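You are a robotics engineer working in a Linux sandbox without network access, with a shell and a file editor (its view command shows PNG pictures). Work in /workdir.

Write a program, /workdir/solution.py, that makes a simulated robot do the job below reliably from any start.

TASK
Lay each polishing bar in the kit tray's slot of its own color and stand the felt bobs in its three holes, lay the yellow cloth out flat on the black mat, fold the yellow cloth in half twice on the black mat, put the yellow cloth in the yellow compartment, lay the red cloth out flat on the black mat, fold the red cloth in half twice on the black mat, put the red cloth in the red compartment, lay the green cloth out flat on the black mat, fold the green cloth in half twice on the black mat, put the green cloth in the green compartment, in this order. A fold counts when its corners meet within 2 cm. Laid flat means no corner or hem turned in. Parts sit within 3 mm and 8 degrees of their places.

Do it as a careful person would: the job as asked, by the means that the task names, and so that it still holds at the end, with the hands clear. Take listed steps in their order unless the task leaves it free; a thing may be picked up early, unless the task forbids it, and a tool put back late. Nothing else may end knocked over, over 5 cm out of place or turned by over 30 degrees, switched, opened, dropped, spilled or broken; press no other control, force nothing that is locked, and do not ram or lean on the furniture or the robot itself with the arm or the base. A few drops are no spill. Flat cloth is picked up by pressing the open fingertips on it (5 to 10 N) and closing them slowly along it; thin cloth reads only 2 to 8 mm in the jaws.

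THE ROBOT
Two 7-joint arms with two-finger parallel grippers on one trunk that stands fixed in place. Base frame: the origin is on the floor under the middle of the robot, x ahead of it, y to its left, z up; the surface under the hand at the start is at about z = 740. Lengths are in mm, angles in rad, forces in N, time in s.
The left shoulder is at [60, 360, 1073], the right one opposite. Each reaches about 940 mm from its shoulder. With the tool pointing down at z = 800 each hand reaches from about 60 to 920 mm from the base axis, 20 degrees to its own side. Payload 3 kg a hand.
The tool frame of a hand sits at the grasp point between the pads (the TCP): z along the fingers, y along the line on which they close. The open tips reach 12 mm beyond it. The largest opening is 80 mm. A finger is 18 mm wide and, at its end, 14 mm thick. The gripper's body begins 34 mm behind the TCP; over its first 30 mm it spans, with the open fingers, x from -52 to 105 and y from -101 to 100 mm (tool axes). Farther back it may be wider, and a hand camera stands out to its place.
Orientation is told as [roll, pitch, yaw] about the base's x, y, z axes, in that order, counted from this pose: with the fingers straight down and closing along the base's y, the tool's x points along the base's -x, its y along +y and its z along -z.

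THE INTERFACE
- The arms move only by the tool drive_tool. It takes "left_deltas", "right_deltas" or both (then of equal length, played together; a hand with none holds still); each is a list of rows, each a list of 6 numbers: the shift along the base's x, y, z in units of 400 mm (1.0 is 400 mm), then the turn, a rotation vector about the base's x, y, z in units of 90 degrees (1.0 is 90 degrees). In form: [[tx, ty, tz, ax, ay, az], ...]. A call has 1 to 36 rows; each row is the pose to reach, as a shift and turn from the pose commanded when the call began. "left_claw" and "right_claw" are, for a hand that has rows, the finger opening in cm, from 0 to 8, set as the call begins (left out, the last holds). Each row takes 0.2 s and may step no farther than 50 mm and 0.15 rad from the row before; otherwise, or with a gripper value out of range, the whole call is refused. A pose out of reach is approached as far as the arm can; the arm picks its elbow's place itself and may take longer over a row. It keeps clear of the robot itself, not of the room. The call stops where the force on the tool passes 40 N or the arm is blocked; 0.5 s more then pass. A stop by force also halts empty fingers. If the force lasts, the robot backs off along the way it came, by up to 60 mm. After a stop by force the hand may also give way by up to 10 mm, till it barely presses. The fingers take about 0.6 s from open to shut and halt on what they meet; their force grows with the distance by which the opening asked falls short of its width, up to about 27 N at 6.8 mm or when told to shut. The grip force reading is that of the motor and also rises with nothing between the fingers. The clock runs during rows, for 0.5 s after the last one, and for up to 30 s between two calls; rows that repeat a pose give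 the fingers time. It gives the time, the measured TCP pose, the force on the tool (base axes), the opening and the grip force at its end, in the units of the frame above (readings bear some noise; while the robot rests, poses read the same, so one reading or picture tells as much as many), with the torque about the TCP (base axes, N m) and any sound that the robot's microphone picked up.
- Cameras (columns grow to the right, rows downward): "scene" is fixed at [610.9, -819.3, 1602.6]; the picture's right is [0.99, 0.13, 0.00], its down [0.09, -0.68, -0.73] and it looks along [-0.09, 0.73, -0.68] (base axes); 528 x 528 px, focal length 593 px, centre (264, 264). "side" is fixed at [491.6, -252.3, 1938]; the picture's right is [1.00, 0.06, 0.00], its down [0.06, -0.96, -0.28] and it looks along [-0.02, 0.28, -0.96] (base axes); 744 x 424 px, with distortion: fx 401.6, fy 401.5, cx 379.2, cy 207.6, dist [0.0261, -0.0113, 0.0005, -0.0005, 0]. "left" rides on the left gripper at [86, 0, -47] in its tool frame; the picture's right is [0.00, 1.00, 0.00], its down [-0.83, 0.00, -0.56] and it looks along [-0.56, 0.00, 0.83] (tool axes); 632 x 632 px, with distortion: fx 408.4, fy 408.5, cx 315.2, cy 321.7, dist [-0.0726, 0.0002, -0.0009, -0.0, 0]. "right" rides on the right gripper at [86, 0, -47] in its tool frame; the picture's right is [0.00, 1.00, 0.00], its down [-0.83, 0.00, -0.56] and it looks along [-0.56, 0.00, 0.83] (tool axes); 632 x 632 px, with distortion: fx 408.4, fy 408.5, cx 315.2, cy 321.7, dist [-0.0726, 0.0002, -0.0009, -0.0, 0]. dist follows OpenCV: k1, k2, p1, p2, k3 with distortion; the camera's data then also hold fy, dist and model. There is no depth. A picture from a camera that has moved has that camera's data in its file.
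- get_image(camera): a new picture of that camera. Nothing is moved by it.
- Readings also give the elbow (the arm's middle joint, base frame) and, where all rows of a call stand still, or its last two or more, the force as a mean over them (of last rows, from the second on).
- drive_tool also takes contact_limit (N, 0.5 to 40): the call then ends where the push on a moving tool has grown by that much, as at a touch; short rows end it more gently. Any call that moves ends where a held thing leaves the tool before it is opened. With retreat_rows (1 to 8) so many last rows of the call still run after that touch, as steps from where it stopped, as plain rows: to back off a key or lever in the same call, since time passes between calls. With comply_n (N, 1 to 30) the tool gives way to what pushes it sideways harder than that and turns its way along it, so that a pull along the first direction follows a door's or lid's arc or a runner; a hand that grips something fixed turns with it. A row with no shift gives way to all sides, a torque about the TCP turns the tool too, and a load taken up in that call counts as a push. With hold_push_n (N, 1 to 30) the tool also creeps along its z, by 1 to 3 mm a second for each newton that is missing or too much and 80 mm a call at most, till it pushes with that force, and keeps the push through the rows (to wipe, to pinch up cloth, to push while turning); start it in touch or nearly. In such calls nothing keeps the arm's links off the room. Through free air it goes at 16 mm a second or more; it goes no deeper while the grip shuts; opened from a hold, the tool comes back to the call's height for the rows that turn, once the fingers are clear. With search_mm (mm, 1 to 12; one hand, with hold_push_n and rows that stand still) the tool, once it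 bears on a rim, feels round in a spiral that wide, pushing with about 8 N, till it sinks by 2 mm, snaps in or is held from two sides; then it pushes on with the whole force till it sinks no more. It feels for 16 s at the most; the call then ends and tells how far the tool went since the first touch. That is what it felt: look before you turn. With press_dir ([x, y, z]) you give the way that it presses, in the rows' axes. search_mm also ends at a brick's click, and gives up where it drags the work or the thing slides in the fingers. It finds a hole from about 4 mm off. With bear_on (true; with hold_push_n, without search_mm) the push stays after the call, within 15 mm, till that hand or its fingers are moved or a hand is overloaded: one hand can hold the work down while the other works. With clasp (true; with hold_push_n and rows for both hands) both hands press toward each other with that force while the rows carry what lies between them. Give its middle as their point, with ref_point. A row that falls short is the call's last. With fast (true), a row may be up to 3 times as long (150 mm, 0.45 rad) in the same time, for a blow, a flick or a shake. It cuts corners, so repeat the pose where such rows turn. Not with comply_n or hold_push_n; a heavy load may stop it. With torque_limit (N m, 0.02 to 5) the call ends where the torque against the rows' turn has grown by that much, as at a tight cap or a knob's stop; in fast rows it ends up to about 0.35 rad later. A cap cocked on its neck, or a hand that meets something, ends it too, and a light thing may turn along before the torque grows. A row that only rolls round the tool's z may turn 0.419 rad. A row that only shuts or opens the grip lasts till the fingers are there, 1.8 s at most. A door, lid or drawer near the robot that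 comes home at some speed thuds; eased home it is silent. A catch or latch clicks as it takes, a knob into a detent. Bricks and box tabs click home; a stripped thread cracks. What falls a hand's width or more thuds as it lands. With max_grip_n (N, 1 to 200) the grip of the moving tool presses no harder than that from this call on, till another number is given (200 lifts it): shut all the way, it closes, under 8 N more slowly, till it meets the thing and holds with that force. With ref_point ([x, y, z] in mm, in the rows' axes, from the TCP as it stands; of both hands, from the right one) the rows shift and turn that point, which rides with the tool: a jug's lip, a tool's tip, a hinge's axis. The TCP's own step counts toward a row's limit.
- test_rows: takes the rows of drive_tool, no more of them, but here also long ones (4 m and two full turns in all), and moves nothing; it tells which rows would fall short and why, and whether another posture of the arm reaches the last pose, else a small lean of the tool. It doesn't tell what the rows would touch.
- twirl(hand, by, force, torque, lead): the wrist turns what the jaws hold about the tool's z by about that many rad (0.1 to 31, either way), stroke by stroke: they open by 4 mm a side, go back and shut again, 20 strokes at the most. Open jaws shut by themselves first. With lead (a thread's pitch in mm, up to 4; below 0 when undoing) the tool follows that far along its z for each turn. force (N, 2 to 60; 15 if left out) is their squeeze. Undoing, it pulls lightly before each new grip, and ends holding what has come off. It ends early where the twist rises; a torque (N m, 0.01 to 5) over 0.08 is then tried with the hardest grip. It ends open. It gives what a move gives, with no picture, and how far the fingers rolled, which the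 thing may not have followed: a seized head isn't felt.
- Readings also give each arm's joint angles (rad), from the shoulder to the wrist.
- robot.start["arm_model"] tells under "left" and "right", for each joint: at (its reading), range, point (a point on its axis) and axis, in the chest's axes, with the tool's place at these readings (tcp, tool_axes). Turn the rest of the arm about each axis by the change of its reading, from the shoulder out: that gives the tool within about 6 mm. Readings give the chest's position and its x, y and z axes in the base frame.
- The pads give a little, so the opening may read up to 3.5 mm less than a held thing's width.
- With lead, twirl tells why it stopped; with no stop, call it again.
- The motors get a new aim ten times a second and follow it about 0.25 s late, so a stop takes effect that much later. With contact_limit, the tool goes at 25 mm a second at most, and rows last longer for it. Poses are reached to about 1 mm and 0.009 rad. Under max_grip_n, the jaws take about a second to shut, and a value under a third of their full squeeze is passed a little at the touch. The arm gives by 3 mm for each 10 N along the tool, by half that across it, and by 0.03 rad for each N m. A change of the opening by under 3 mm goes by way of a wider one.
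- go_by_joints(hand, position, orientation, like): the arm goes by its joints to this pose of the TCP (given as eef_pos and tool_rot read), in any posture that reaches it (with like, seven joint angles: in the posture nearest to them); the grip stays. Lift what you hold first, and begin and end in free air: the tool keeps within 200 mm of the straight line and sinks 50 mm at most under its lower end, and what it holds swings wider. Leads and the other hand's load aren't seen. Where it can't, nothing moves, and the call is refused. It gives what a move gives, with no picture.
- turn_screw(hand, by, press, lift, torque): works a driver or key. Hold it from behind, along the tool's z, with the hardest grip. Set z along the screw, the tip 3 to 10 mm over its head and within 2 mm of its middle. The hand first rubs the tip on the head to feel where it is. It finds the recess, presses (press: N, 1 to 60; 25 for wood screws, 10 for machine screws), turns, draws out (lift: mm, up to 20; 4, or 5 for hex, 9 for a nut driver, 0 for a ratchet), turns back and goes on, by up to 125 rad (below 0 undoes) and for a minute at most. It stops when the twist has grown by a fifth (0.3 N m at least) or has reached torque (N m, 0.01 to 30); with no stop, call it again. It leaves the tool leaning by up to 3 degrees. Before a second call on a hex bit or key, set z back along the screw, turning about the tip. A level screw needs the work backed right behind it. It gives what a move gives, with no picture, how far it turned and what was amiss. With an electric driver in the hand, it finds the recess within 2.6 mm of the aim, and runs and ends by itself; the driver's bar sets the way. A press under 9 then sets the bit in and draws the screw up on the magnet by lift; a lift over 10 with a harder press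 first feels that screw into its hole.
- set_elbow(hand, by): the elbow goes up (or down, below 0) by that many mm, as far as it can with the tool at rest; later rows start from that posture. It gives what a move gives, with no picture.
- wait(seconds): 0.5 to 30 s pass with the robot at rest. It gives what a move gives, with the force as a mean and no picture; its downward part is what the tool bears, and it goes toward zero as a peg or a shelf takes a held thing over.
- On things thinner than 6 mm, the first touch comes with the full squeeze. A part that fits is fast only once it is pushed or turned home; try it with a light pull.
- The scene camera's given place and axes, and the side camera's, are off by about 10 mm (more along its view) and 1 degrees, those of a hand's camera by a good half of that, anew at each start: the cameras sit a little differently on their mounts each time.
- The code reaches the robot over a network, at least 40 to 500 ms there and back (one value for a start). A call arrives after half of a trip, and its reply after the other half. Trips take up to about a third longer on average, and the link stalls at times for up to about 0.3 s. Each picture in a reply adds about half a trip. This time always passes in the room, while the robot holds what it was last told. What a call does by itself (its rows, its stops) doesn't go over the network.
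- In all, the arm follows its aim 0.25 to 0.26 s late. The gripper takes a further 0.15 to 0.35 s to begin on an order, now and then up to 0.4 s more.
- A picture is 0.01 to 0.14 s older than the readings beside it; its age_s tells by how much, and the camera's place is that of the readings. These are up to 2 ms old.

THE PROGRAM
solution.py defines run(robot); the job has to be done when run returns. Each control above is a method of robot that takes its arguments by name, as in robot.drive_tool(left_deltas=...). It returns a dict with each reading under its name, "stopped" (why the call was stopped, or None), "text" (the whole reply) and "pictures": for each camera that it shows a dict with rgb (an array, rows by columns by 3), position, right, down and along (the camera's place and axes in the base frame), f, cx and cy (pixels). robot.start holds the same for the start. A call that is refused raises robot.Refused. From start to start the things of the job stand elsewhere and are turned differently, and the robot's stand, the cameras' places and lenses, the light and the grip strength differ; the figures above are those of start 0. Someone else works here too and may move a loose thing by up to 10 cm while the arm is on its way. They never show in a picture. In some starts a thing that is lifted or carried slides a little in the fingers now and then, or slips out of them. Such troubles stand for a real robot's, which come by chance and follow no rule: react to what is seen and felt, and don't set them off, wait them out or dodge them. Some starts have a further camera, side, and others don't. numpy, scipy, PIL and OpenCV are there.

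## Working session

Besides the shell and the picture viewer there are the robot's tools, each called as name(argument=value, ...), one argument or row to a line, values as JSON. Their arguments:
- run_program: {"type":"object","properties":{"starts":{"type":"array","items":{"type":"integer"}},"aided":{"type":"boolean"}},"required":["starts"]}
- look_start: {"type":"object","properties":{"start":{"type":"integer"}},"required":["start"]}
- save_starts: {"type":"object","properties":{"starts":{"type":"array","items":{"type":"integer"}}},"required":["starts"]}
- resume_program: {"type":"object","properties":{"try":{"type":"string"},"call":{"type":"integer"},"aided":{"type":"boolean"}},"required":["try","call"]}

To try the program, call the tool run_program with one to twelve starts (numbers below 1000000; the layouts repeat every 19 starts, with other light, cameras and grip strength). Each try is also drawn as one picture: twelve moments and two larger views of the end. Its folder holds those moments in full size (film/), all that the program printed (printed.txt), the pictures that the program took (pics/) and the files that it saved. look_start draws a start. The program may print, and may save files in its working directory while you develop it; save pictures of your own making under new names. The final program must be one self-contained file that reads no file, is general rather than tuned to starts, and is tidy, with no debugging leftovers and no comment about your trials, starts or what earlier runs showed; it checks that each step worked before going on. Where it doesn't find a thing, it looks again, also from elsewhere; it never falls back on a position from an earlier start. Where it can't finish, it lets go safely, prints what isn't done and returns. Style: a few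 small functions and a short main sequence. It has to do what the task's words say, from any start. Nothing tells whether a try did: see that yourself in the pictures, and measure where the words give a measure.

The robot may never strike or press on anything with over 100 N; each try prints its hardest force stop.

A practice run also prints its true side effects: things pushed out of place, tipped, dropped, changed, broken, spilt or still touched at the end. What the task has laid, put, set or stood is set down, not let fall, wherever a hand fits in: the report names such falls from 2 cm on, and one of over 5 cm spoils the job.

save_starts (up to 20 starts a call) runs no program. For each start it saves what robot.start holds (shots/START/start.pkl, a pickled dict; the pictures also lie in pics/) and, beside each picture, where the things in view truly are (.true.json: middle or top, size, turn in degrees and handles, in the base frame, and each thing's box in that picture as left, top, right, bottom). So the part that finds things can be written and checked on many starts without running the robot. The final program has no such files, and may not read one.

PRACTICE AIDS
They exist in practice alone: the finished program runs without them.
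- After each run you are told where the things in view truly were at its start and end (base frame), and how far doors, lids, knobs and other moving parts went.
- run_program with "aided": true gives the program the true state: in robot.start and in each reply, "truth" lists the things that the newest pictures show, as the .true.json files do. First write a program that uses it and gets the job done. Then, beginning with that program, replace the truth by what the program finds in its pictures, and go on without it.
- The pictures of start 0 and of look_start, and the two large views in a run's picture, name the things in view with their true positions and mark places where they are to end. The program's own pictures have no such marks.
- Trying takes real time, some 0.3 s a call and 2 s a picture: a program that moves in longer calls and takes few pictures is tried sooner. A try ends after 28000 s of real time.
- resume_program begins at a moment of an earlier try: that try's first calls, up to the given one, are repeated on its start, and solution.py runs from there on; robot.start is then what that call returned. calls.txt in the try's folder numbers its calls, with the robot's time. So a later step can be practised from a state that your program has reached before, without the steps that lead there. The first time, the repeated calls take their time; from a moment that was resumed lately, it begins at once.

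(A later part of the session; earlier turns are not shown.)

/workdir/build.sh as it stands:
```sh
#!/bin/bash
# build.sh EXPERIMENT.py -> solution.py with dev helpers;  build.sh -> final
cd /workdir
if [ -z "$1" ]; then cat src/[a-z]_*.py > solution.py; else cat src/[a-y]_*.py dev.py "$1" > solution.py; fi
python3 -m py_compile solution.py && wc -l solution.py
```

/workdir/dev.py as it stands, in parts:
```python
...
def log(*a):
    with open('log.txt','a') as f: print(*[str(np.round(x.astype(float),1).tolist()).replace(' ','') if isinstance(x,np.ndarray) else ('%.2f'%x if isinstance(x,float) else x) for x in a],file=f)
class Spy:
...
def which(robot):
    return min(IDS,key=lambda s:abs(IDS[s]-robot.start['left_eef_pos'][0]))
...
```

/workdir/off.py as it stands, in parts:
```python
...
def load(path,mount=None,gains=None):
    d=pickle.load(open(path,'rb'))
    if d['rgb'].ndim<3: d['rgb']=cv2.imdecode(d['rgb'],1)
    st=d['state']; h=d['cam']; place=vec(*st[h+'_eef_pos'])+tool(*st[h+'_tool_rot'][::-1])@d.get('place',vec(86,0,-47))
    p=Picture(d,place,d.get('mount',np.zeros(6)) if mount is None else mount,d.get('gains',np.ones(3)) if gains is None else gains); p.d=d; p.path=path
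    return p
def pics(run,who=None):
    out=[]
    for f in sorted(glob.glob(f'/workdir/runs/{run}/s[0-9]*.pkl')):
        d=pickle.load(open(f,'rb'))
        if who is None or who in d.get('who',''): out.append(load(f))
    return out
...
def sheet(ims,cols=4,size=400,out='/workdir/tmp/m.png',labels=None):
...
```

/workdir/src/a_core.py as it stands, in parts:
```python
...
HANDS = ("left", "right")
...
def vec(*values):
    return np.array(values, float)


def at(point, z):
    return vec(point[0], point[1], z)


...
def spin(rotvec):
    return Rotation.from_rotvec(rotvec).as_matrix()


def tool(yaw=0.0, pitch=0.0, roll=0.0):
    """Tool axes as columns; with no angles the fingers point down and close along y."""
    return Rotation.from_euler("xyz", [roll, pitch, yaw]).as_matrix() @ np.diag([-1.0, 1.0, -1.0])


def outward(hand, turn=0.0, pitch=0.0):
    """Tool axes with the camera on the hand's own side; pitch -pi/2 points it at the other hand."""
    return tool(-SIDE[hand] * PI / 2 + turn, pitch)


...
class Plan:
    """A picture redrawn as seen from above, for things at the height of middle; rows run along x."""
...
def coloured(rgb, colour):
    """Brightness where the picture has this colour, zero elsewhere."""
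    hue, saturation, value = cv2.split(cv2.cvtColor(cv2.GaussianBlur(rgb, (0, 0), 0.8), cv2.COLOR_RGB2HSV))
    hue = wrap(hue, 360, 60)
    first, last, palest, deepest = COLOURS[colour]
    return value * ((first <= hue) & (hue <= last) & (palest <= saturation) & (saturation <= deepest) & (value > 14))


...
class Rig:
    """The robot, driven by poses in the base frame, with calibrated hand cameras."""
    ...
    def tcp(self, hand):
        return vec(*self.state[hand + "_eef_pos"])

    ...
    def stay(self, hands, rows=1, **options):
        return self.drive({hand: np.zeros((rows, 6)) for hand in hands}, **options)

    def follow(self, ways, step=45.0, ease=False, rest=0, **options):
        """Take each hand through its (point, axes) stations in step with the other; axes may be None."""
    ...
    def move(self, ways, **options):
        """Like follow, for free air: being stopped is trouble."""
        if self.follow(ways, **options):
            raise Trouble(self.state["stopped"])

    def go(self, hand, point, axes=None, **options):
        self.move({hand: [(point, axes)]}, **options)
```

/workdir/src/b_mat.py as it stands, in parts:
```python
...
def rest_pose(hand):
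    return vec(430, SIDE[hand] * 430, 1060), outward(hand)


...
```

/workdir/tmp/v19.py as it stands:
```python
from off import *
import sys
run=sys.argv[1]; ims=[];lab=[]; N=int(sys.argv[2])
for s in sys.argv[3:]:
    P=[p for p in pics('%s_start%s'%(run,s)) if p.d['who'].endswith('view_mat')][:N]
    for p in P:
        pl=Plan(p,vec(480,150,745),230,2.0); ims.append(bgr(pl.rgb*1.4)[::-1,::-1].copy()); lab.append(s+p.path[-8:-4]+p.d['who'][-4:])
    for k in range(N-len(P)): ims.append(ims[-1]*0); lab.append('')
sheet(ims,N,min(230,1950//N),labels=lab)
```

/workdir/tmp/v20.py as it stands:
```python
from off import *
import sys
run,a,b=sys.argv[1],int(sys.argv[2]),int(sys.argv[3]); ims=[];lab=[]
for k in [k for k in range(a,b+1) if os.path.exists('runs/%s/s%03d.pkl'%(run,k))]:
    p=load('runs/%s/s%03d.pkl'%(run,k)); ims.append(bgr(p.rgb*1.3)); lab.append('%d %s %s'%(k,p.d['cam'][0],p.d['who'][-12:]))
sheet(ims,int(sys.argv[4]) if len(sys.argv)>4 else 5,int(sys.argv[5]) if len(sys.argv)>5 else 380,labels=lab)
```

```bash
cd /workdir; for s in 0 1 2 3 4 5 6 7 8 9 10 11; do r=runs/014_start$s; echo -n "== $s: "; grep -E "TROUBLE|^LEN|NEXT|RELAY|^CLOTH|SCOOP|Error|Trouble" $r/log.txt | sed -E 's/CLOTH area ([0-9.]+).*/\1/; s/RELAY ([0-9]) (-?1).*/R\1/; s/LEN [0-9] ([0-9]+).*/L\1/; s/NEXT ([0-9]+).*/N\1/' | cut -c1-90 | tr '\n' ' '; echo; done; ./py tmp/v19.py 014 9 0 1 2 3 5 6
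```

```text
== 0: L265 L276 L316 0.47 N209 0.86 R0 0.78 R1 0.78 R2 0.72 0.78 0.43 0.28 SCOOP 0 2.40     raise Trouble(self.state["stopped"]) <run_path>.Trouble: stopped in row 17 (left hand): the force on the tool passed its limit  
== 1: L242 L279 L290 0.48 N222 0.77 R1 0.83 R2 0.79 R3 0.79 0.87 0.47 0.30 SCOOP 1 2.50     raise Trouble(self.state["stopped"]) <run_path>.Trouble: stopped in row 17 (left hand): the arm was blocked; the commanded pose 
== 2: L265 L280 0.56 N231 0.80 R2 TROUBLE missed 0.65 R3 0.74 R0 0.89 0.90     if not pinch(rig,pair(mid+u*delta/2,yaw,W-28),mat[2],30,tag='fold1'): raise Trouble('m <run_path>.Trouble: missed fold1 
== 3: L250 L264 L265 L280 0.49 N187 0.74 R3 0.76 R0 TROUBLE missed 0.60 R1 TROUBLE missed 0.49 0.46 0.44 0.35     raise Trouble(self.state["stopped"]) <run_path>.Trouble: stopped in row 17 (left hand): the arm was blocked; the commanded pose 
== 4: TROUBLE the fingers missed the hanging cloth 0.20 TROUBLE the hanging cloth shows no tip 0.20 
== 5: L243 L274 L289 0.46 N230 0.76 R1 0.76 R2 0.79 R3 0.80 0.83 0.47 0.28 SCOOP 2 1.80     raise Trouble(self.state["stopped"]) <run_path>.Trouble: stopped in row 17 (left hand): the arm was blocked; the commanded pose 
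== 6: L228 L260 L295 0.48 N222 0.80 R2 TROUBLE missed 0.62 R3 0.77 R0 TROUBLE missed 0.62 0.69 0.60 0.39     raise Trouble(self.state["stopped"]) <run_path>.Trouble: stopped in row 17 (left hand): the arm was blocked; the commanded pose 
== 7: L232 L269 L284 0.46 N212 0.76 R3 0.81 R0 0.82 R1 0.85 0.88 0.48 0.34 SCOOP 0 3.80     raise Trouble(self.state["stopped"]) <run_path>.Trouble: stopped in row 17 (left hand): the arm was blocked; the commanded pose 
== 8: L244 L272 L272 L280 0.48 N209 0.76 R0 0.79 R1 0.84 R2 0.78 0.82     if not pinch(rig,pair(mid+u*delta/2,yaw,W-28),mat[2],30,tag='fold1'): raise Trouble('m <run_path>.Trouble: missed fold1 
== 9: L229 L298 0.52 N209 0.76 R1 TROUBLE missed 0.78 R2 TROUBLE missed 0.64 R3 0.76 0.82     if not pinch(rig,pair(mid+u*delta/2,yaw,W-28),mat[2],30,tag='fold1'): raise Trouble('m <run_path>.Trouble: missed fold1 
== 10: L238 L264 L286 0.46 N221 0.80 R2 TROUBLE missed 0.59 R3 0.77 R0 0.89 0.91 0.48 0.27 SCOOP 0 2.40     raise Trouble(self.state["stopped"]) <run_path>.Trouble: stopped in row 17 (left hand): the arm was blocked; the commanded pose 
== 11: L254 L272 L286 0.44 N207 0.77 R3 TROUBLE missed 0.57 R0 0.69 R1 TROUBLE missed 0.69 0.72     if not pinch(rig,pair(mid+u*delta/2,yaw,W-28),mat[2],30,tag='fold1'): raise Trouble('m <run_path>.Trouble: missed fold1 
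```

View /workdir/tmp/m.png

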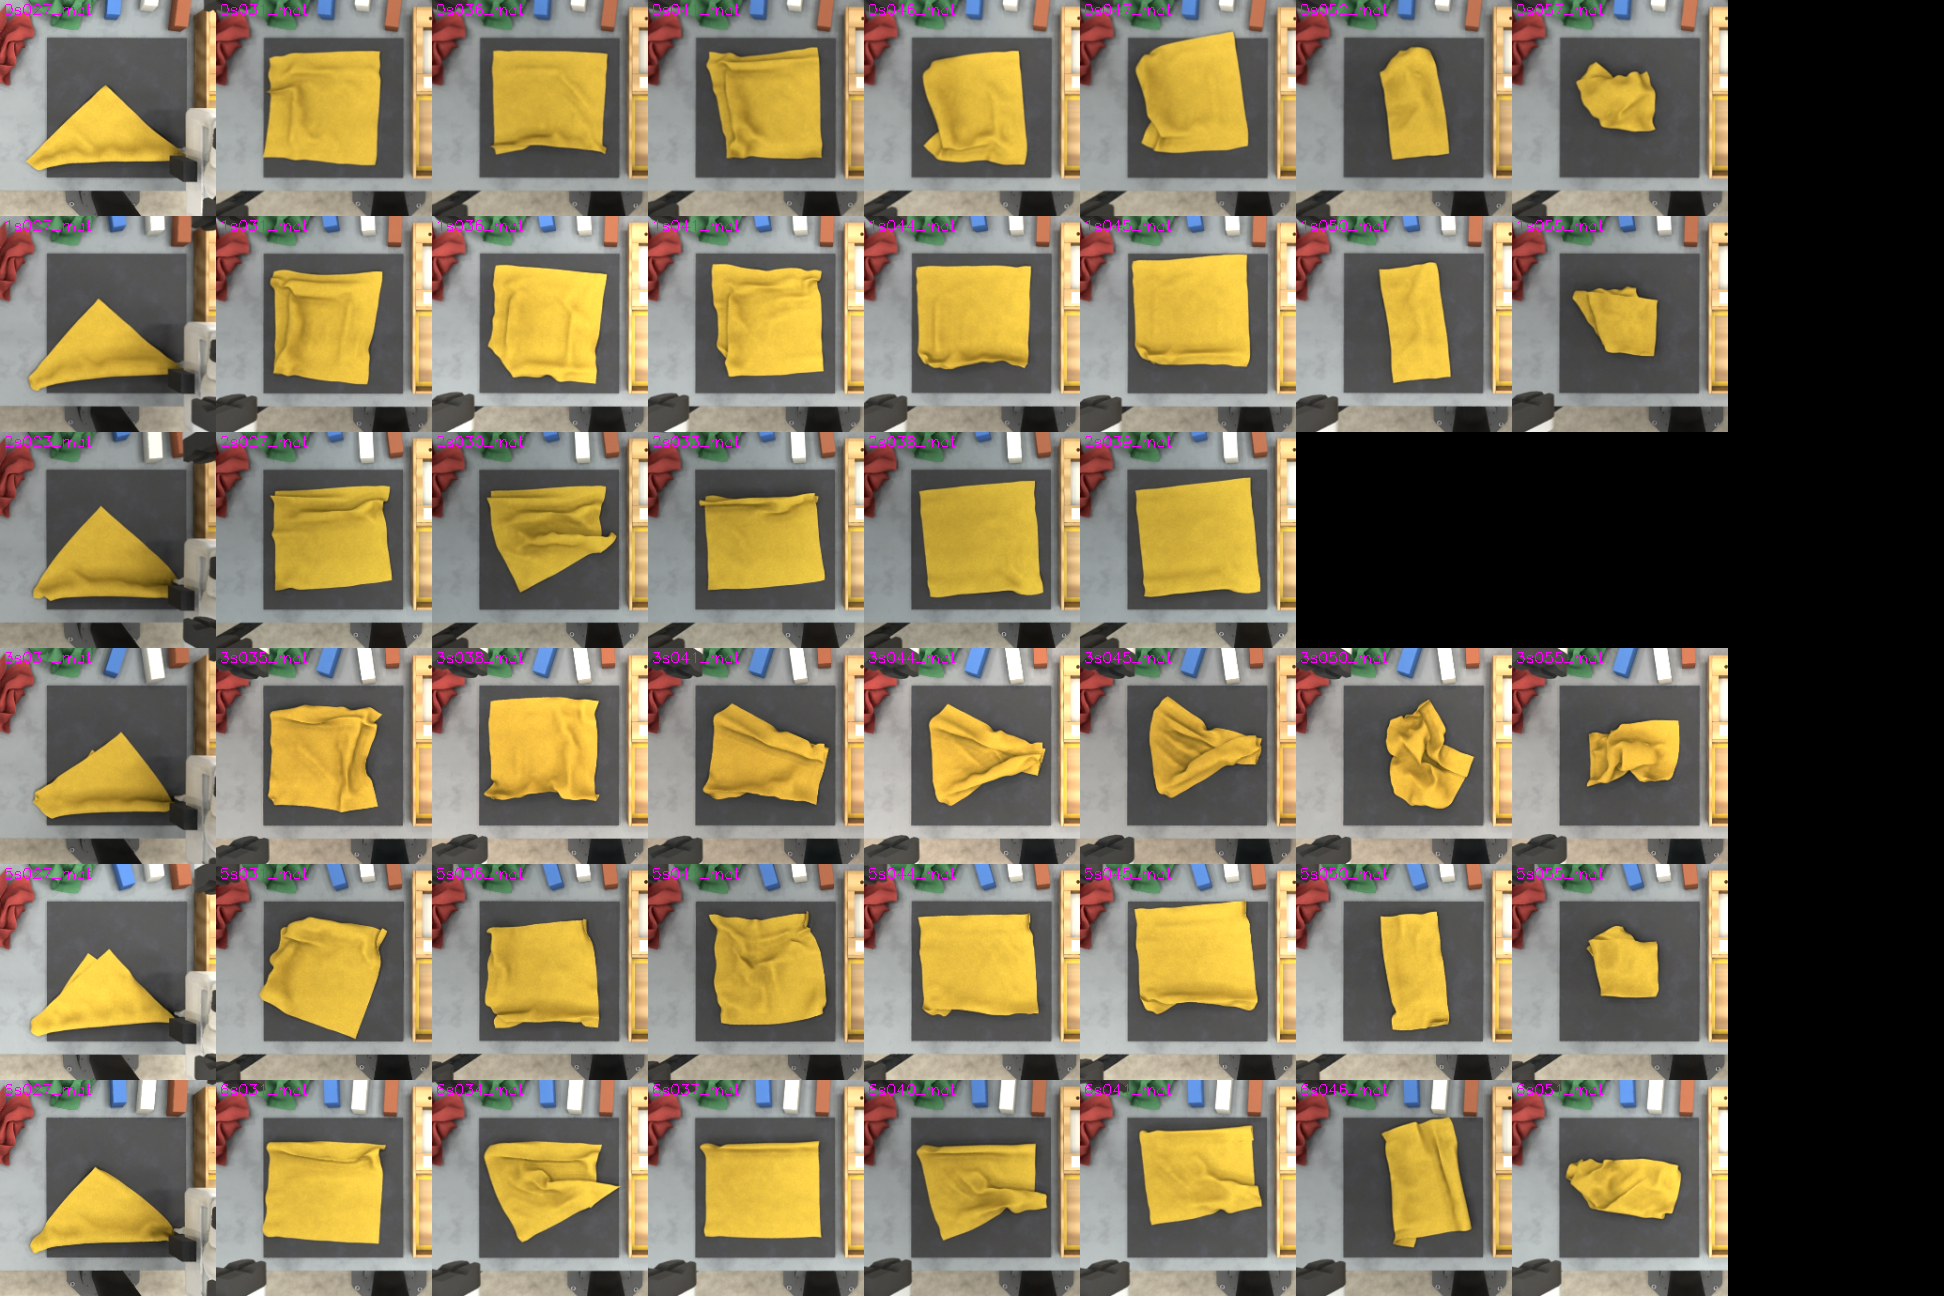

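```bash
cd /workdir && for s in 0 1 2 3 5 6 7 8 9 10 11; do echo -n "$s: "; grep PINCH runs/014_start$s/log.txt | sed -E "s/PINCH (\w+) style (.) try (.) open (\S+) /\1 s\2 o\4 /; s/[][()',]//g" | tr '\n' '|'; echo; done; grep -A40 "FRAME" runs/014_start2/log.txt | cut -c1-200 | grep -v pic | head -24
```

```text
0: heap s0 o40.00 l 9.9|apex s0 o40.00 l 2.3|hem s0 o40 l 1.0 r 2.0|hem s1 o46 l 2.3|hem s0 o26 l 0.0 r 0.0|hem s1 o32 l 2.0 r 0.0|hem s2 o38 r 2.3|diag s0 o36 l 2.0 r 1.7|fold1 s0 o30 l 2.6 r 0.0|fold1 s1 o36 r 2.3|fold2 s0 o36 l 7.2 r 7.1|
1: heap s1 o40.00 l 4.2|apex s1 o40.00 l 2.1|hem s1 o26 l 1.8 r 0.0|hem s2 o32 r 0.0|hem s0 o38 r 2.5|diag s1 o36 l 2.0 r 0.0|diag s2 o42 r 1.9|hem s1 o40 l 3.7 r 2.5|fold1 s1 o30 l 0.0 r 0.1|fold1 s2 o36 l 2.1 r 0.0|fold1 s0 o42 r 2.1|fold2 s1 o36 l 0.0 r 2.2|fold2 s2 o42 l 1.9|
2: heap s2 o40.00 l 2.6|apex s2 o40.00 l 0.0|apex s0 o46.00 l 2.3|diag s2 o36 l 0.2 r 0.1|diag s0 o42 l 0.0 r 1.5|diag s1 o48 l 0.0|hem s2 o40 l 2.3 r 2.2|hem s2 o40 l 0.3 r 1.6|hem s0 o46 l 0.1|hem s1 o52 l 1.7|fold1 s2 o30 l 0.0 r 0.2|fold1 s0 o36 l 0.4 r 0.0|fold1 s1 o42 l 0.5 r 2.3|
3: heap s0 o40.00 l 4.3|apex s0 o40.00 l 0.1|apex s1 o46.00 l 1.9|hem s0 o40 l 2.6 r 2.4|hem s0 o40 l 1.1 r 2.4|hem s0 o26 l 0.3 r 0.1|hem s1 o32 l 0.0 r 0.0|hem s2 o38 l 0.0 r 4.2|fold1 s0 o30 l 0.0 r 0.0|fold1 s1 o36 l 1.7 r 0.0|fold1 s2 o42 r 1.5|fold2 s0 o36 l 1.9 r 2.1|stow s0 o50 r 3.9|
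5: heap s2 o40.00 l 8.9|apex s2 o40.00 l 2.8|hem s2 o26 l 0.1 r 0.4|hem s0 o32 l 0.0 r 0.0|hem s1 o38 l 2.6 r 2.3|diag s2 o36 l 2.9 r 0.1|diag s0 o42 r 0.0|diag s1 o48 r 2.6|hem s2 o40 l 1.8 r 2.2|fold1 s2 o30 l 0.0 r 1.0|fold1 s0 o36 l 1.9 r 1.7|fold2 s2 o36 l 0.4 r 1.9|fold2 s0 o42 l 2.5|
6: heap s0 o40.00 l 3.9|apex s0 o40.00 l 2.6|diag s0 o36 l 0.3 r 2.0|diag s1 o42 l 0.7|diag s2 o48 l 0.0|hem s0 o40 l 0.5 r 3.0|hem s1 o46 l 1.9|hem s0 o40 l 1.4 r 1.5|fold1 s0 o30 l 0.1 r 0.2|fold1 s1 o36 l 1.7 r 0.0|fold1 s2 o42 r 2.6|fold2 s0 o36 l 0.2 r 0.0|fold2 s1 o42 l 1.8 r 3.4|stow s0 o50 r 2.0|
7: heap s1 o40.00 l 3.3|apex s1 o40.00 l 0.4|apex s2 o46.00 l 2.7|hem s1 o40 l 0.1 r 2.1|hem s2 o46 l 1.9|hem s1 o40 l 0.6 r 10.2|hem s2 o46 l 2.4|hem s1 o26 l 0.0 r 0.1|hem s2 o32 l 0.0 r 1.8|hem s0 o38 l 2.4|fold1 s1 o30 l 0.0 r 0.1|fold1 s2 o36 l 0.0 r 0.0|fold1 s0 o42 l 2.1 r 2.0|fold2 s1 o36 l 1.7 r 2.2|
8: heap s2 o40.00 l 7.7|apex s2 o40.00 l 0.8|apex s0 o46.00 l 2.1|hem s2 o40 l 0.2 r 0.0|hem s0 o46 l 2.2 r 2.5|hem s2 o26 l 0.0 r 0.3|hem s0 o32 l 2.1 r 0.4|hem s1 o38 r 2.1|diag s2 o36 l 0.0 r 1.8|diag s0 o42 l 0.2|diag s1 o48 l 2.7|fold1 s2 o30 l 0.0 r 0.0|fold1 s0 o36 l 0.0 r 1.9|fold1 s1 o42 l 0.1|
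9: heap s0 o40.00 l 3.0|apex s0 o40.00 l 0.0|apex s1 o46.00 l 1.7|hem s0 o26 l 0.0 r 0.2|hem s1 o32 l 0.2 r 0.2|hem s2 o38 l 0.0 r 0.4|diag s0 o36 l 2.3 r 1.9|hem s0 o40 l 2.3 r 2.1|fold1 s0 o30 l 0.1 r 0.1|fold1 s1 o36 l 0.0 r 0.2|fold1 s2 o42 l 0.0 r 2.4|
10: heap s1 o40.00 l 9.4|apex s1 o40.00 l 0.0|apex s2 o46.00 l 2.3|diag s1 o36 l 0.1 r 0.1|diag s2 o42 l 0.0 r 0.1|diag s0 o48 l 0.3 r 2.6|hem s1 o40 l 2.5 r 2.3|hem s1 o40 l 0.0 r 1.8|hem s2 o46 l 0.0|hem s0 o52 l 1.8|fold1 s1 o30 l 0.0 r 0.2|fold1 s2 o36 l 2.0 r 0.3|fold1 s0 o42 r 2.0|fold2 s1 o36 l 2.2 r 1.9|
11: heap s2 o40.00 l 10.7|apex s2 o40.00 l 4.7|hem s2 o40 l 0.8 r 5.2|hem s0 o46 l 2.4|hem s2 o40 l 9.4 r 1.9|hem s2 o26 l 0.0 r 0.1|hem s0 o32 l 0.1 r 0.2|hem s1 o38 l 0.0 r 0.0|fold1 s2 o30 l 0.1 r 2.1|fold1 s0 o36 l 2.3|
FRAME [483.5,128.4,745.0] 0.10 227.52 242.75
t284 fold1/pinch/touch n10 l[470.0,235.9,764.8] F[0,0,0] w30.3 g0 r[490.5,24.1,766.5] F[-1,0,0] w30.2 g0 
t285 fold1/pinch/touch n3 l[471.9,234.8,761.1] F[0,-1,0] w30.3 g0 r[492.4,20.6,760.4] F[0,0,0] w30.2 g0 
t287 fold1/pinch/touch n4 l[471.7,234.3,757.0] F[1,0,0] w30.3 g0 r[492.8,21.7,756.9] F[0,0,0] w30.2 g0 
t288 fold1/pinch/close n3 l[471.6,234.4,756.6] F[-10,2,22] w30.3 g0 T[9,4] r[492.8,21.8,757.0] F[0,1,1] w30.2 g0 T[0,2] stopped in row 3 (left hand): the force on the tool passed its limit at 40 N (th
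t289 fold1/pinch/close n1 l[471.3,234.4,757.0] F[0,0,1] w26.1 g0 T[1,1] r[493.0,21.7,756.9] F[1,0,0] w28.9 g2 T[0,0] stopped in row 1 (left hand): the force on the tool passed its limit at 40 N (the r
t290 fold1/pinch/close n1 l[471.3,234.3,757.0] F[-1,0,0] w0.0 g22 r[493.0,21.7,757.0] F[0,0,0] w0.2 g34 
PINCH fold1 style 2 try 0 open 30 [('l', 0.0), ('r', 0.2)]
t291 fold1/pinch n1 l[472.1,233.9,768.0] F[0,0,0] w0.0 g22 r[492.7,22.5,767.3] F[0,0,-1] w0.2 g33 
t292 fold1/pinch/touch n4 l[470.6,236.7,767.2] F[-1,0,0] w36.2 g0 r[491.4,19.4,768.9] F[0,-1,1] w36.0 g0 
t293 fold1/pinch/touch n3 l[471.6,233.8,760.6] F[0,0,0] w36.2 g0 r[493.0,21.8,759.9] F[0,0,0] w36.0 g0 
t295 fold1/pinch/touch n3 l[472.2,234.9,757.4] F[0,0,0] w36.2 g0 r[492.3,22.5,756.8] F[0,0,2] w36.0 g0 
t296 fold1/pinch/close n3 l[471.7,235.0,756.7] F[0,2,4] w36.2 g0 T[-3,3] r[492.4,22.6,756.6] F[-2,-1,6] w36.0 g0 T[-12,3] 
t296 fold1/pinch/close n1 l[471.9,235.1,757.4] F[0,1,1] w26.1 g0 T[2,-1] r[492.2,22.4,756.8] F[0,-1,1] w26.0 g0 T[0,0] stopped in row 1 (left hand): the force on the tool passed its limit at 40 N (the
t298 fold1/pinch/close n1 l[471.7,234.8,756.9] F[-1,0,0] w0.4 g21 r[492.6,22.6,756.8] F[0,0,0] w0.0 g22 
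PINCH fold1 style 0 try 1 open 36 [('l', 0.4), ('r', 0.0)]
t299 fold1/pinch n1 l[471.7,235.5,767.9] F[0,0,0] w0.4 g22 r[492.1,21.5,768.5] F[1,0,0] w0.0 g22 
t300 fold1/pinch/touch n4 l[470.4,234.8,768.7] F[0,-1,1] w42.4 g0 r[493.4,22.8,767.3] F[0,0,0] w42.3 g0 
t301 fold1/pinch/touch n3 l[472.2,235.1,759.7] F[-1,0,0] w42.4 g0 r[491.6,21.6,759.1] F[1,0,0] w42.3 g0 
t302 fold1/pinch/touch n3 l[472.5,234.9,756.8] F[0,0,5] w42.4 g0 r[491.4,21.5,757.0] F[0,0,1] w42.3 g0 
t303 fold1/pinch/close n3 l[472.5,234.9,756.8] F[0,1,5] w42.4 g0 T[10,3] r[491.4,21.5,756.6] F[-1,-1,4] w42.3 g0 T[4,-1] 
t305 fold1/pinch/close n1 l[472.0,234.6,756.9] F[1,2,4] w34.5 g0 T[6,2] r[491.6,22.0,756.6] F[0,1,5] w31.0 g1 T[-3,3] 
t307 fold1/pinch/close n1 l[471.4,234.5,757.1] F[0,0,1] w24.0 g0 T[0,0] r[491.6,22.1,757.0] F[1,0,0] w21.2 g0 T[0,0] stopped in row 1 (left hand): the force on the tool passed its limit at 40 N (the r
t309 fold1/pinch/close n1 l[471.5,234.5,756.6] F[0,1,3] w10.3 g0 T[11,7] r[492.2,22.8,757.0] F[0,0,2] w9.6 g0 T[-1,-2] stopped in row 1 (left hand): the force on the tool passed its limit at 40 N (the
```

```bash
cd /workdir && ./py tmp/v20.py 014_start1 28 60 9 215
```

```text
(no output)
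```

View /workdir/tmp/m.png

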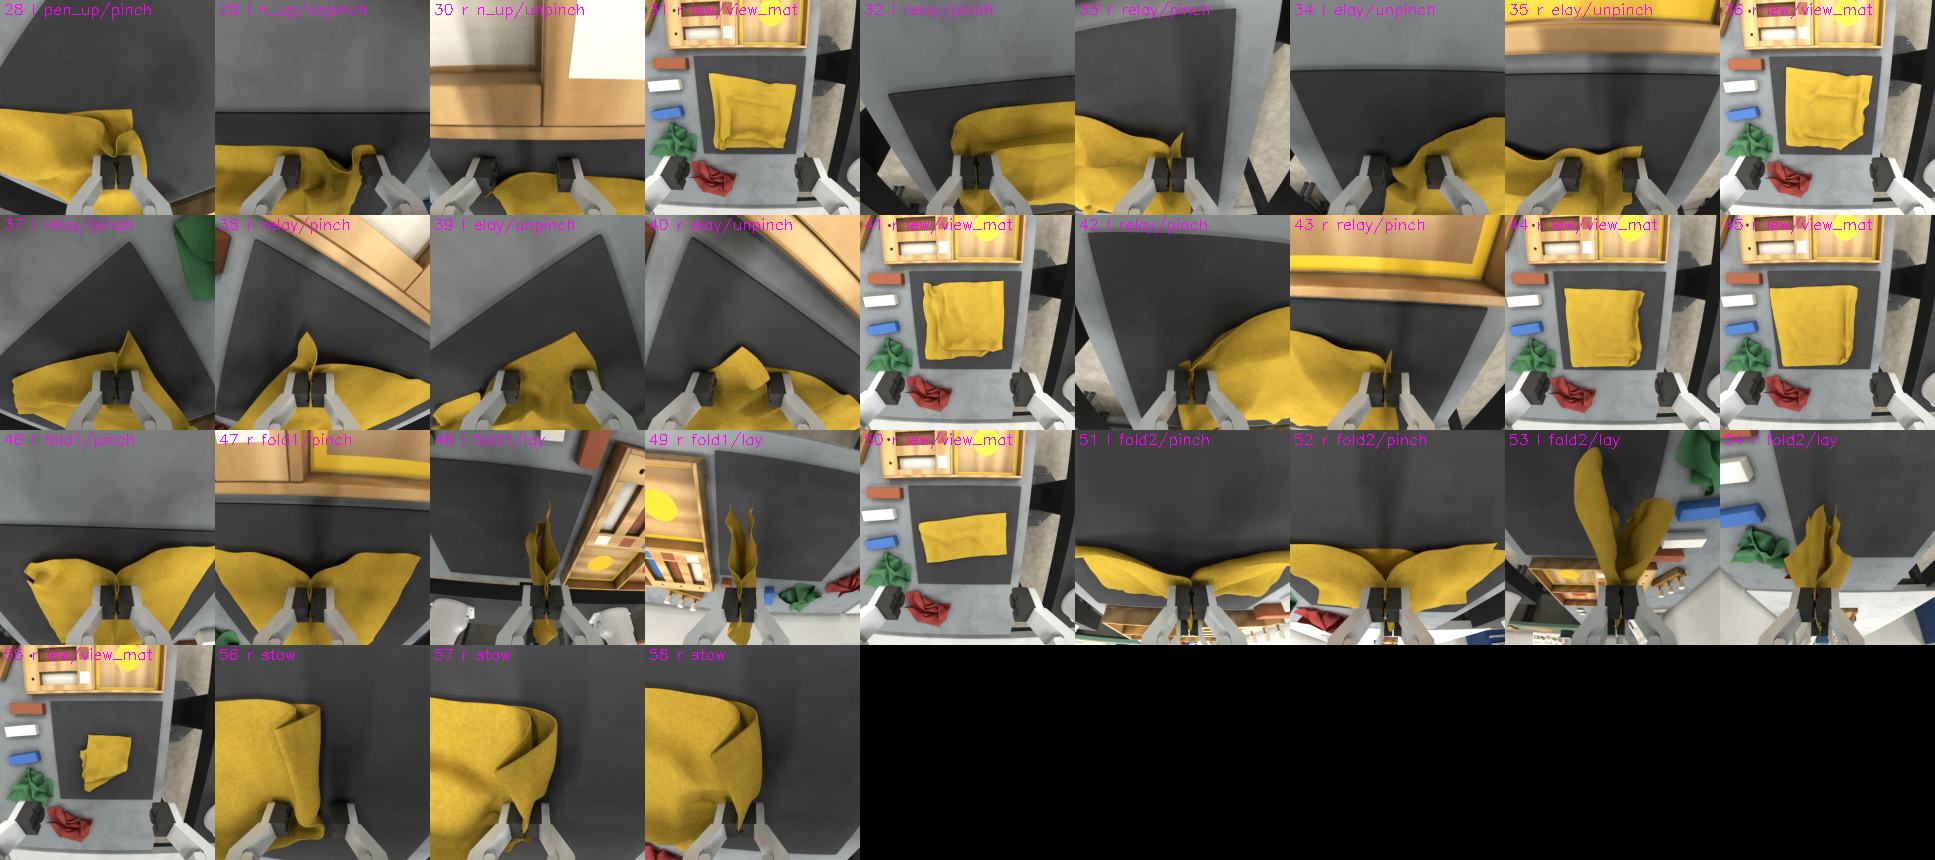

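```bash
cd /workdir && cat > tmp/p4.py <<'E'
import glob,re,collections
C=collections.Counter(); S=collections.Counter(); res=collections.defaultdict(list)
for f in sorted(glob.glob('/workdir/runs/014_*/log.txt')):
    stop=False; first=True
    for l in open(f):
        if re.match(r't\d+ \S*(close|unpinch|dragback) n',l) and ' T[' in l:
            k=l.split()[1].split('/')[-1]+l.split()[2]
            for h,p in re.findall(r'([lr])\[([^\]]*)\] F',l):
                x=float(p.split(',')[0]); key=(h,int(x//60)*60)
                C[key]+=1
                if 'stopped' in l and ('(left' if h=='l' else '(right') in l: S[key]+=1
            stop|='stopped' in l
        if l.startswith('PINCH'):
            w=l.split()
            if w[1]!='heap':
              for h,x in re.findall(r"'(.)', ([\d.]+)",l): res[(stop,min(int(float(w[7])//8*8),48))].append(float(x)>1.1); res[('style',w[3],stop)].append(float(x)>1.1) if float(w[7])>=36 else 0
            stop=False
for k in sorted(C): print(k,S[k],C[k])
for k in sorted(res,key=str): print(k,sum(res[k]),len(res[k]))
E
python3 tmp/p4.py; grep -h "stopped" runs/014_start1/log.txt | tail -2 | cut -c1-400
```

```text
('l', 360) 66 180
('l', 420) 43 105
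('l', 480) 7 92
('l', 540) 9 105
('l', 600) 1 2
('r', 360) 0 116
('r', 420) 0 40
('r', 480) 0 101
('r', 540) 8 109
('r', 600) 0 4
('style', '0', False) 20 26
('style', '0', True) 21 31
('style', '1', False) 16 21
('style', '1', True) 14 28
('style', '2', False) 15 22
('style', '2', True) 11 27
(False, 24) 1 6
(False, 32) 17 28
(False, 40) 32 43
(False, 48) 3 3
(True, 24) 2 32
(True, 32) 20 49
(True, 40) 24 40
(True, 48) 4 7
    raise Trouble(self.state["stopped"])
<run_path>.Trouble: stopped in row 17 (left hand): the arm was blocked; the commanded pose is now the measured one
```

```bash
cd /workdir && cat > tmp/p5.py <<'E'
from off import *
ims=[];lab=[]
for s,k in ((2,38),(10,42),(7,46),(0,31),(1,31),(1,45),(9,30),(8,45)):
    P=[p for p in pics('014_start%d'%s) if p.d['who'].endswith('view_mat')]
    p=min(P,key=lambda p:abs(int(p.path[-7:-4])-k))
    pl=Plan(p,vec(480,130,745),165,0.7); g=pl.rgb.sum(2); m=coloured(pl.rgb,'yellow')>0
    med=np.median(g[m]); im=np.clip((g/med-.7)*500,0,255)*m
    ims.append(np.dstack([im]*3).astype(np.uint8)[::-1,::-1].copy()); lab.append('%d %s'%(s,p.path[-7:-4]))
sheet(ims,4,470,labels=lab)
E
./py tmp/p5.py
```

```text
(no output)
```

View /workdir/tmp/m.png

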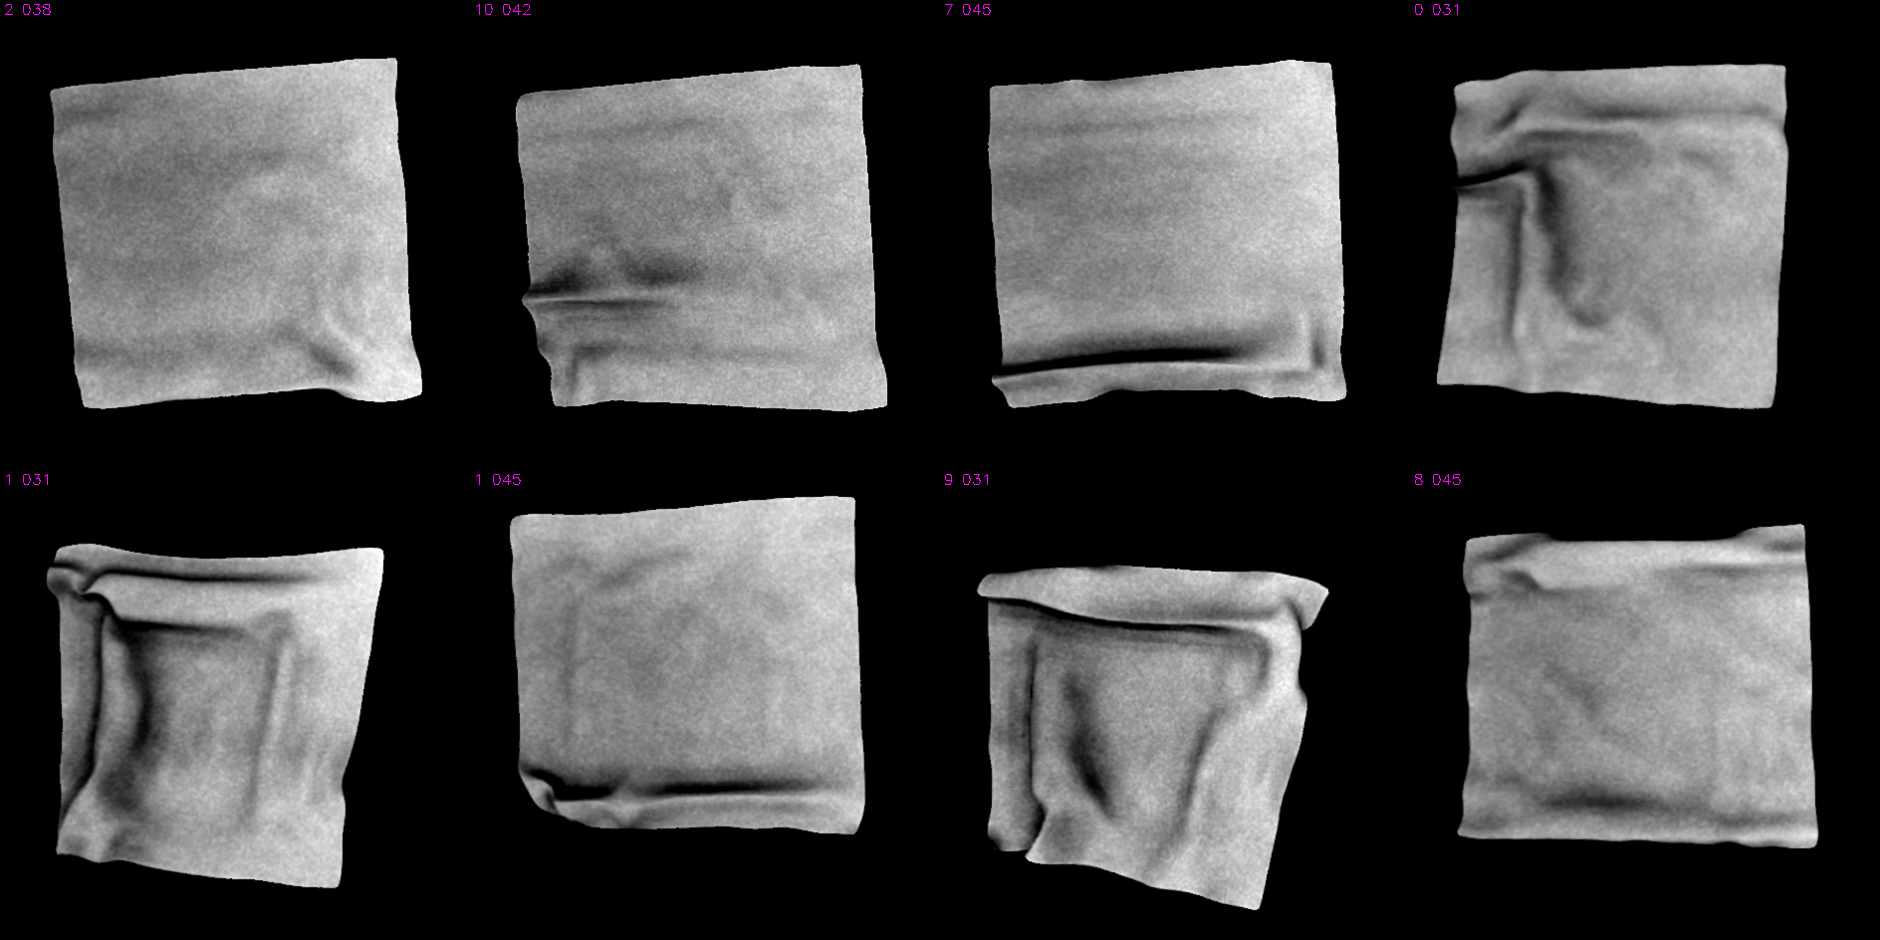

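```bash
cd /workdir && for s in 0 1 2 5 7 10; do echo == $s; grep -E "dragback n" runs/014_start$s/log.txt | head -2| cut -c1-175; done; echo; grep -E "unpinch n" runs/014_start1/log.txt | cut -c1-190 | head -10; python3 - <<'E'
import json,glob
d=json.load(open(glob.glob('/workdir/shots/0/pics/*scene*.true.json')[0]))
for t in (d if isinstance(d,list) else d['things'] if 'things' in d else d.values()):
    if 'cloth' in str(t)[:80]: print(t)
E
```

```text
== 0
t299 dragback n3 l[556.8,211.4,759.3] F[0,-1,3] w3.9 g0 T[-2,1] r[572.6,67.7,756.6] F[-1,-2,4] w3.9 g0 T[-9,2] 
t300 dragback n6 l[601.4,211.2,756.6] F[-2,1,4] w4.3 g1 T[11,1] r[617.2,68.1,756.6] F[-3,1,4] w4.4 g1 T[-4,-2] 
== 1
t350 dragback n3 l[575.0,246.0,756.8] F[-1,0,2] w3.5 g0 T[-1,1] r[577.9,44.6,756.5] F[-2,-1,4] w3.9 g0 T[0,6] 
t352 dragback n6 l[599.9,245.5,756.9] F[0,1,0] w3.3 g0 T[-2,1] r[600.6,45.0,756.9] F[0,0,0] w3.9 g0 T[-2,0] stopped in row 5 (left hand): the force on the tool passed its limi
== 2
t275 dragback n3 l[559.4,238.9,756.5] F[-4,0,11] w4.3 g0 T[5,5] r[578.7,32.7,756.7] F[-1,-1,4] w3.9 g0 T[1,3] 
t276 dragback n6 l[563.6,238.4,757.0] F[0,1,0] w4.3 g0 T[-1,1] r[584.0,33.2,757.0] F[0,0,0] w3.9 g0 T[2,2] stopped in row 3 (left hand): the force on the tool passed its limit
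== 5
t317 dragback n3 l[572.9,242.2,756.5] F[-1,0,3] w3.6 g0 T[-4,1] r[578.6,46.9,756.5] F[-1,0,3] w3.6 g0 T[3,2] 
t319 dragback n6 l[602.2,241.6,756.8] F[0,2,2] w3.6 g0 T[-5,0] r[607.9,48.4,756.9] F[0,1,0] w3.6 g0 T[1,-1] stopped in row 6 (left hand): the force on the tool passed its limi
== 7
t375 dragback n3 l[560.4,239.7,756.5] F[-3,1,8] w3.8 g0 T[1,5] r[566.0,41.5,756.5] F[0,0,4] w3.9 g0 T[2,0] 
t376 dragback n6 l[568.8,239.7,756.8] F[0,0,0] w3.7 g0 T[2,2] r[573.8,43.2,756.6] F[-2,0,1] w3.9 g0 T[-1,6] stopped in row 3 (left hand): the force on the tool passed its limi
== 10
t326 dragback n3 l[555.9,238.8,756.6] F[1,0,4] w4.2 g0 T[-4,2] r[574.8,37.1,756.6] F[-1,0,4] w3.5 g0 T[-2,2] 
t327 dragback n6 l[564.4,238.8,756.9] F[0,1,0] w4.2 g0 T[3,-2] r[584.6,38.0,756.6] F[0,1,2] w3.5 g0 T[-6,-7] stopped in row 3 (left hand): the force on the tool passed its lim

t176 open_up/unpinch n3 l[556.0,238.0,757.8] F[-3,-2,5] w2.1 g12 r[554.6,21.6,757.0] F[1,3,0] w1.7 g31 
t177 open_up/unpinch n3 l[556.0,237.9,757.9] F[-1,-2,5] w2.1 g11 T[0,-3] r[554.7,21.3,755.2] F[-2,1,7] w1.7 g32 T[-4,12] 
t179 open_up/unpinch n1 l[556.4,239.2,756.7] F[0,0,3] w44.2 g0 T[-2,-2] r[556.5,19.4,755.3] F[1,-2,6] w43.4 g0 T[-9,8] 
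t181 open_up/unpinch n4 l[563.0,239.4,756.7] F[-1,0,0] w44.7 g0 T[-4,-3] r[562.5,19.2,755.3] F[0,0,1] w43.5 g0 T[-3,-4] stopped in row 3 (right hand): the force on the tool passed its limit 
t183 open_up/unpinch n4 l[561.6,239.2,835.3] F[0,0,0] w43.5 g0 r[563.2,19.0,835.4] F[0,0,0] w43.5 g0 
t241 relay/unpinch n2 l[391.8,213.8,757.9] F[0,0,0] w1.8 g11 r[392.5,45.2,757.4] F[0,0,1] w2.5 g7 
t243 relay/unpinch n3 l[392.0,213.7,757.4] F[0,1,6] w1.8 g11 T[-2,3] r[392.5,45.4,756.5] F[-3,-3,10] w2.5 g6 T[-1,6] 
t244 relay/unpinch n1 l[391.1,213.7,756.8] F[-1,0,7] w29.5 g0 T[-9,-2] r[392.7,45.7,756.5] F[-1,0,4] w29.8 g0 T[4,2] 
t246 relay/unpinch n3 l[378.9,214.0,756.9] F[1,-1,2] w30.0 g1 T[-5,2] r[380.7,46.3,756.5] F[3,-1,4] w30.2 g0 T[3,3] 
t248 relay/unpinch n4 l[378.4,215.4,836.1] F[0,0,0] w30.0 g0 r[378.7,46.1,835.1] F[0,0,1] w30.1 g0 
{'name': 'yellow cloth', 'centre': [430.0, 384.0, 755.0], 'corners': [[368.0, 309.0, 744.0], [396.0, 296.0, 761.0], [504.0, 398.0, 743.0], [432.0, 477.0, 741.0]], 'top_z': 785.0, 'box': [225, 149, 286, 193]}
{'name': 'red cloth', 'centre': [602.0, 380.0, 753.0], 'corners': [[526.0, 360.0, 744.0], [669.0, 315.0, 745.0], [679.0, 398.0, 741.0], [574.0, 468.0, 745.0]], 'top_z': 782.0, 'box': [293, 159, 360, 201]}
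{'name': 'green cloth', 'centre': [716.0, 236.0, 755.0], 'corners': [[648.0, 213.0, 741.0], [706.0, 167.0, 758.0], [803.0, 272.0, 770.0], [710.0, 319.0, 754.0]], 'top_z': 789.0, 'box': [341, 196, 411, 241]}
```

```bash
cd /workdir && cat > exp/e7.py <<'E'
def run(robot):
    robot=Spy(robot); rig=Rig(robot); w=which(robot); log('layout',w)
    rig.move({h:[(at(rig.tcp(h),1060),None),rest_pose(h)] for h in HANDS},jaws=80)
    h='left'
    for x in (400,540):
        for name,ax,elbow in (('up',outward(h),0),('lean',outward(h,0,-.2),0),('roll',spin(vec(0,.15,0))@outward(h),0),('yaw0',tool(0),0),('elbow',outward(h),-150)):
            rig.go(h,vec(x,235,800),ax,jaws=(4,46)[w%2],rest=1)
            if elbow: rig.state=robot.set_elbow(hand=h,by=elbow)
            rig.go(h,vec(x,235,762+(5 if name=='roll' and w%2 else 0)),ax,step=10,rest=1)
            out=[]
            for force in (2,4,7):
                for d,step in ((0,1),(40,3),(-40,3),(40,10),(-40,10)):
                    rig.stay([h],4,hold_push_n=force)
                    a=rig.state['stopped']
                    b=rig.follow({h:[(rig.tcp(h)+vec(d,0,0),None)]},step=step,hold_push_n=force) if d else rig.stay([h],6,hold_push_n=force)
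                    out.append('%s%s%.0f'%('A' if a else '','B' if b else '',rig.state[h+'_wrist_force'][2]))
                out.append('|')
            log('RES',x,name,*out)
            rig.go(h,at(rig.tcp(h),800))
            if elbow: rig.state=robot.set_elbow(hand=h,by=-elbow)
E
./build.sh exp/e7.py
```

```text
762 solution.py
```

run_program(
  starts=[0,1],
)

```text
start 0: the program crashed; ended at 103 s after 68 calls; force stops 17, the hardest at 43 N; side effects: none; picture: runs/015_start0/film.png
truly, at the start (base frame, mm): felt bob middle [728.0, -94.0, 772.0], turned -62.0 degrees; felt bob middle [747.0, -129.0, 772.0], turned -62.0 degrees; felt bob middle [766.0, -165.0, 772.0], turned -62.0 degrees; white polishing bar middle [732.0, 62.0, 752.0], turned -96.0 degrees; brown polishing bar middle [690.0, 1.0, 752.0], turned -97.0 degrees; blue polishing bar middle [714.0, 140.0, 752.0], turned -94.0 degrees; yellow cloth middle [430.0, 384.0, 755.0]; black mat top [480.0, 130.0, 743.0], turned -90.0 degrees; yellow compartment top [427.0, -122.0, 746.0], turned -90.0 degrees; red cloth middle [602.0, 380.0, 753.0]; red compartment top [427.0, -288.0, 746.0], turned -90.0 degrees; green cloth middle [716.0, 236.0, 755.0]; green compartment top [593.0, -288.0, 746.0], turned -90.0 degrees; cream impeller middle [385.0, -550.0, 746.0], turned -76.0 degrees; hose tail middle [560.0, -545.0, 776.0], turned -90.0 degrees; cream impeller middle [467.0, -550.0, 746.0], turned -68.0 degrees
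truly, at the end (base frame, mm): felt bob middle [728.0, -94.0, 772.0], turned -62.0 degrees; felt bob middle [747.0, -129.0, 772.0], turned -62.0 degrees; felt bob middle [766.0, -165.0, 772.0], turned -62.0 degrees; white polishing bar middle [732.0, 62.0, 752.0], turned -96.0 degrees; brown polishing bar middle [690.0, 1.0, 752.0], turned -97.0 degrees; blue polishing bar middle [714.0, 140.0, 752.0], turned -94.0 degrees; yellow cloth middle [430.0, 384.0, 755.0]; black mat top [480.0, 130.0, 743.0], turned -90.0 degrees; yellow compartment top [427.0, -122.0, 746.0], turned -90.0 degrees; red cloth middle [602.0, 380.0, 753.0]; red compartment top [427.0, -288.0, 746.0], turned -90.0 degrees; green cloth middle [716.0, 236.0, 755.0]; green compartment top [593.0, -288.0, 746.0], turned -90.0 degrees; red poppet middle [560.0, -489.0, 765.0], turned -90.0 degrees; hose tail middle [560.0, -545.0, 776.0], turned -90.0 degrees; cream impeller middle [467.0, -550.0, 746.0], turned -68.0 degrees
Traceback (most recent call last):
  File "solution.py", line 749, in run
    rig.go(h,vec(x,235,800),ax,jaws=(4,46)[w%2],rest=1)
    ~~~~~~^^^^^^^^^^^^^^^^^^^^^^^^^^^^^^^^^^^^^^^^^^^^^
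  File "solution.py", line 288, in go
    self.move({hand: [(point, axes)]}, **options)
    ~~~~~~~~~^^^^^^^^^^^^^^^^^^^^^^^^^^^^^^^^^^^^
  File "solution.py", line 285, in move
    raise Trouble(self.state["stopped"])
<run_path>.Trouble: stopped in row 2 (left hand): the force on the tool passed its limit at 40 N (the readings are from after the stop); the commanded pose is now the measured one

start 1: the program ran to its end; ended at 598 s after 335 calls; force stops 30, the hardest at 40 N; side effects: none; picture: runs/015_start1/film.png
truly, at the start (base frame, mm): felt bob middle [761.0, -102.0, 772.0], turned -120.0 degrees; felt bob middle [741.0, -137.0, 772.0], turned -120.0 degrees; felt bob middle [721.0, -172.0, 772.0], turned -120.0 degrees; white polishing bar middle [714.0, 56.0, 752.0], turned -87.0 degrees; brown polishing bar middle [690.0, -2.0, 752.0], turned -92.0 degrees; blue polishing bar middle [722.0, 137.0, 752.0], turned -81.0 degrees; yellow cloth middle [430.0, 384.0, 755.0]; black mat top [480.0, 130.0, 743.0], turned -90.0 degrees; yellow compartment top [427.0, -122.0, 746.0], turned -90.0 degrees; red cloth middle [602.0, 380.0, 753.0]; red compartment top [427.0, -288.0, 746.0], turned -90.0 degrees; green cloth middle [716.0, 236.0, 755.0]; green compartment top [593.0, -288.0, 746.0], turned -90.0 degrees; narrow drilled block middle [741.0, -137.0, 751.0], turned -120.0 degrees; polishing kit tray middle [510.0, -205.0, 757.0], turned -90.0 degrees; red poppet middle [560.0, -489.0, 765.0], turned -90.0 degrees
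truly, at the end (base frame, mm): felt bob middle [761.0, -102.0, 772.0], turned -120.0 degrees; felt bob middle [741.0, -137.0, 772.0], turned -120.0 degrees; felt bob middle [721.0, -172.0, 772.0], turned -120.0 degrees; white polishing bar middle [714.0, 56.0, 752.0], turned -87.0 degrees; brown polishing bar middle [690.0, -2.0, 752.0], turned -92.0 degrees; blue polishing bar middle [722.0, 137.0, 752.0], turned -81.0 degrees; yellow cloth middle [430.0, 384.0, 755.0]; black mat top [480.0, 130.0, 743.0], turned -90.0 degrees; yellow compartment top [427.0, -122.0, 746.0], turned -90.0 degrees; red cloth middle [602.0, 380.0, 753.0]; red compartment top [427.0, -288.0, 746.0], turned -90.0 degrees; green cloth middle [716.0, 236.0, 755.0]; green compartment top [593.0, -288.0, 746.0], turned -90.0 degrees; red poppet middle [560.0, -489.0, 765.0], turned -90.0 degrees; hose tail middle [560.0, -545.0, 776.0], turned -90.0 degrees; cream impeller middle [467.0, -550.0, 746.0], turned -68.0 degrees
```

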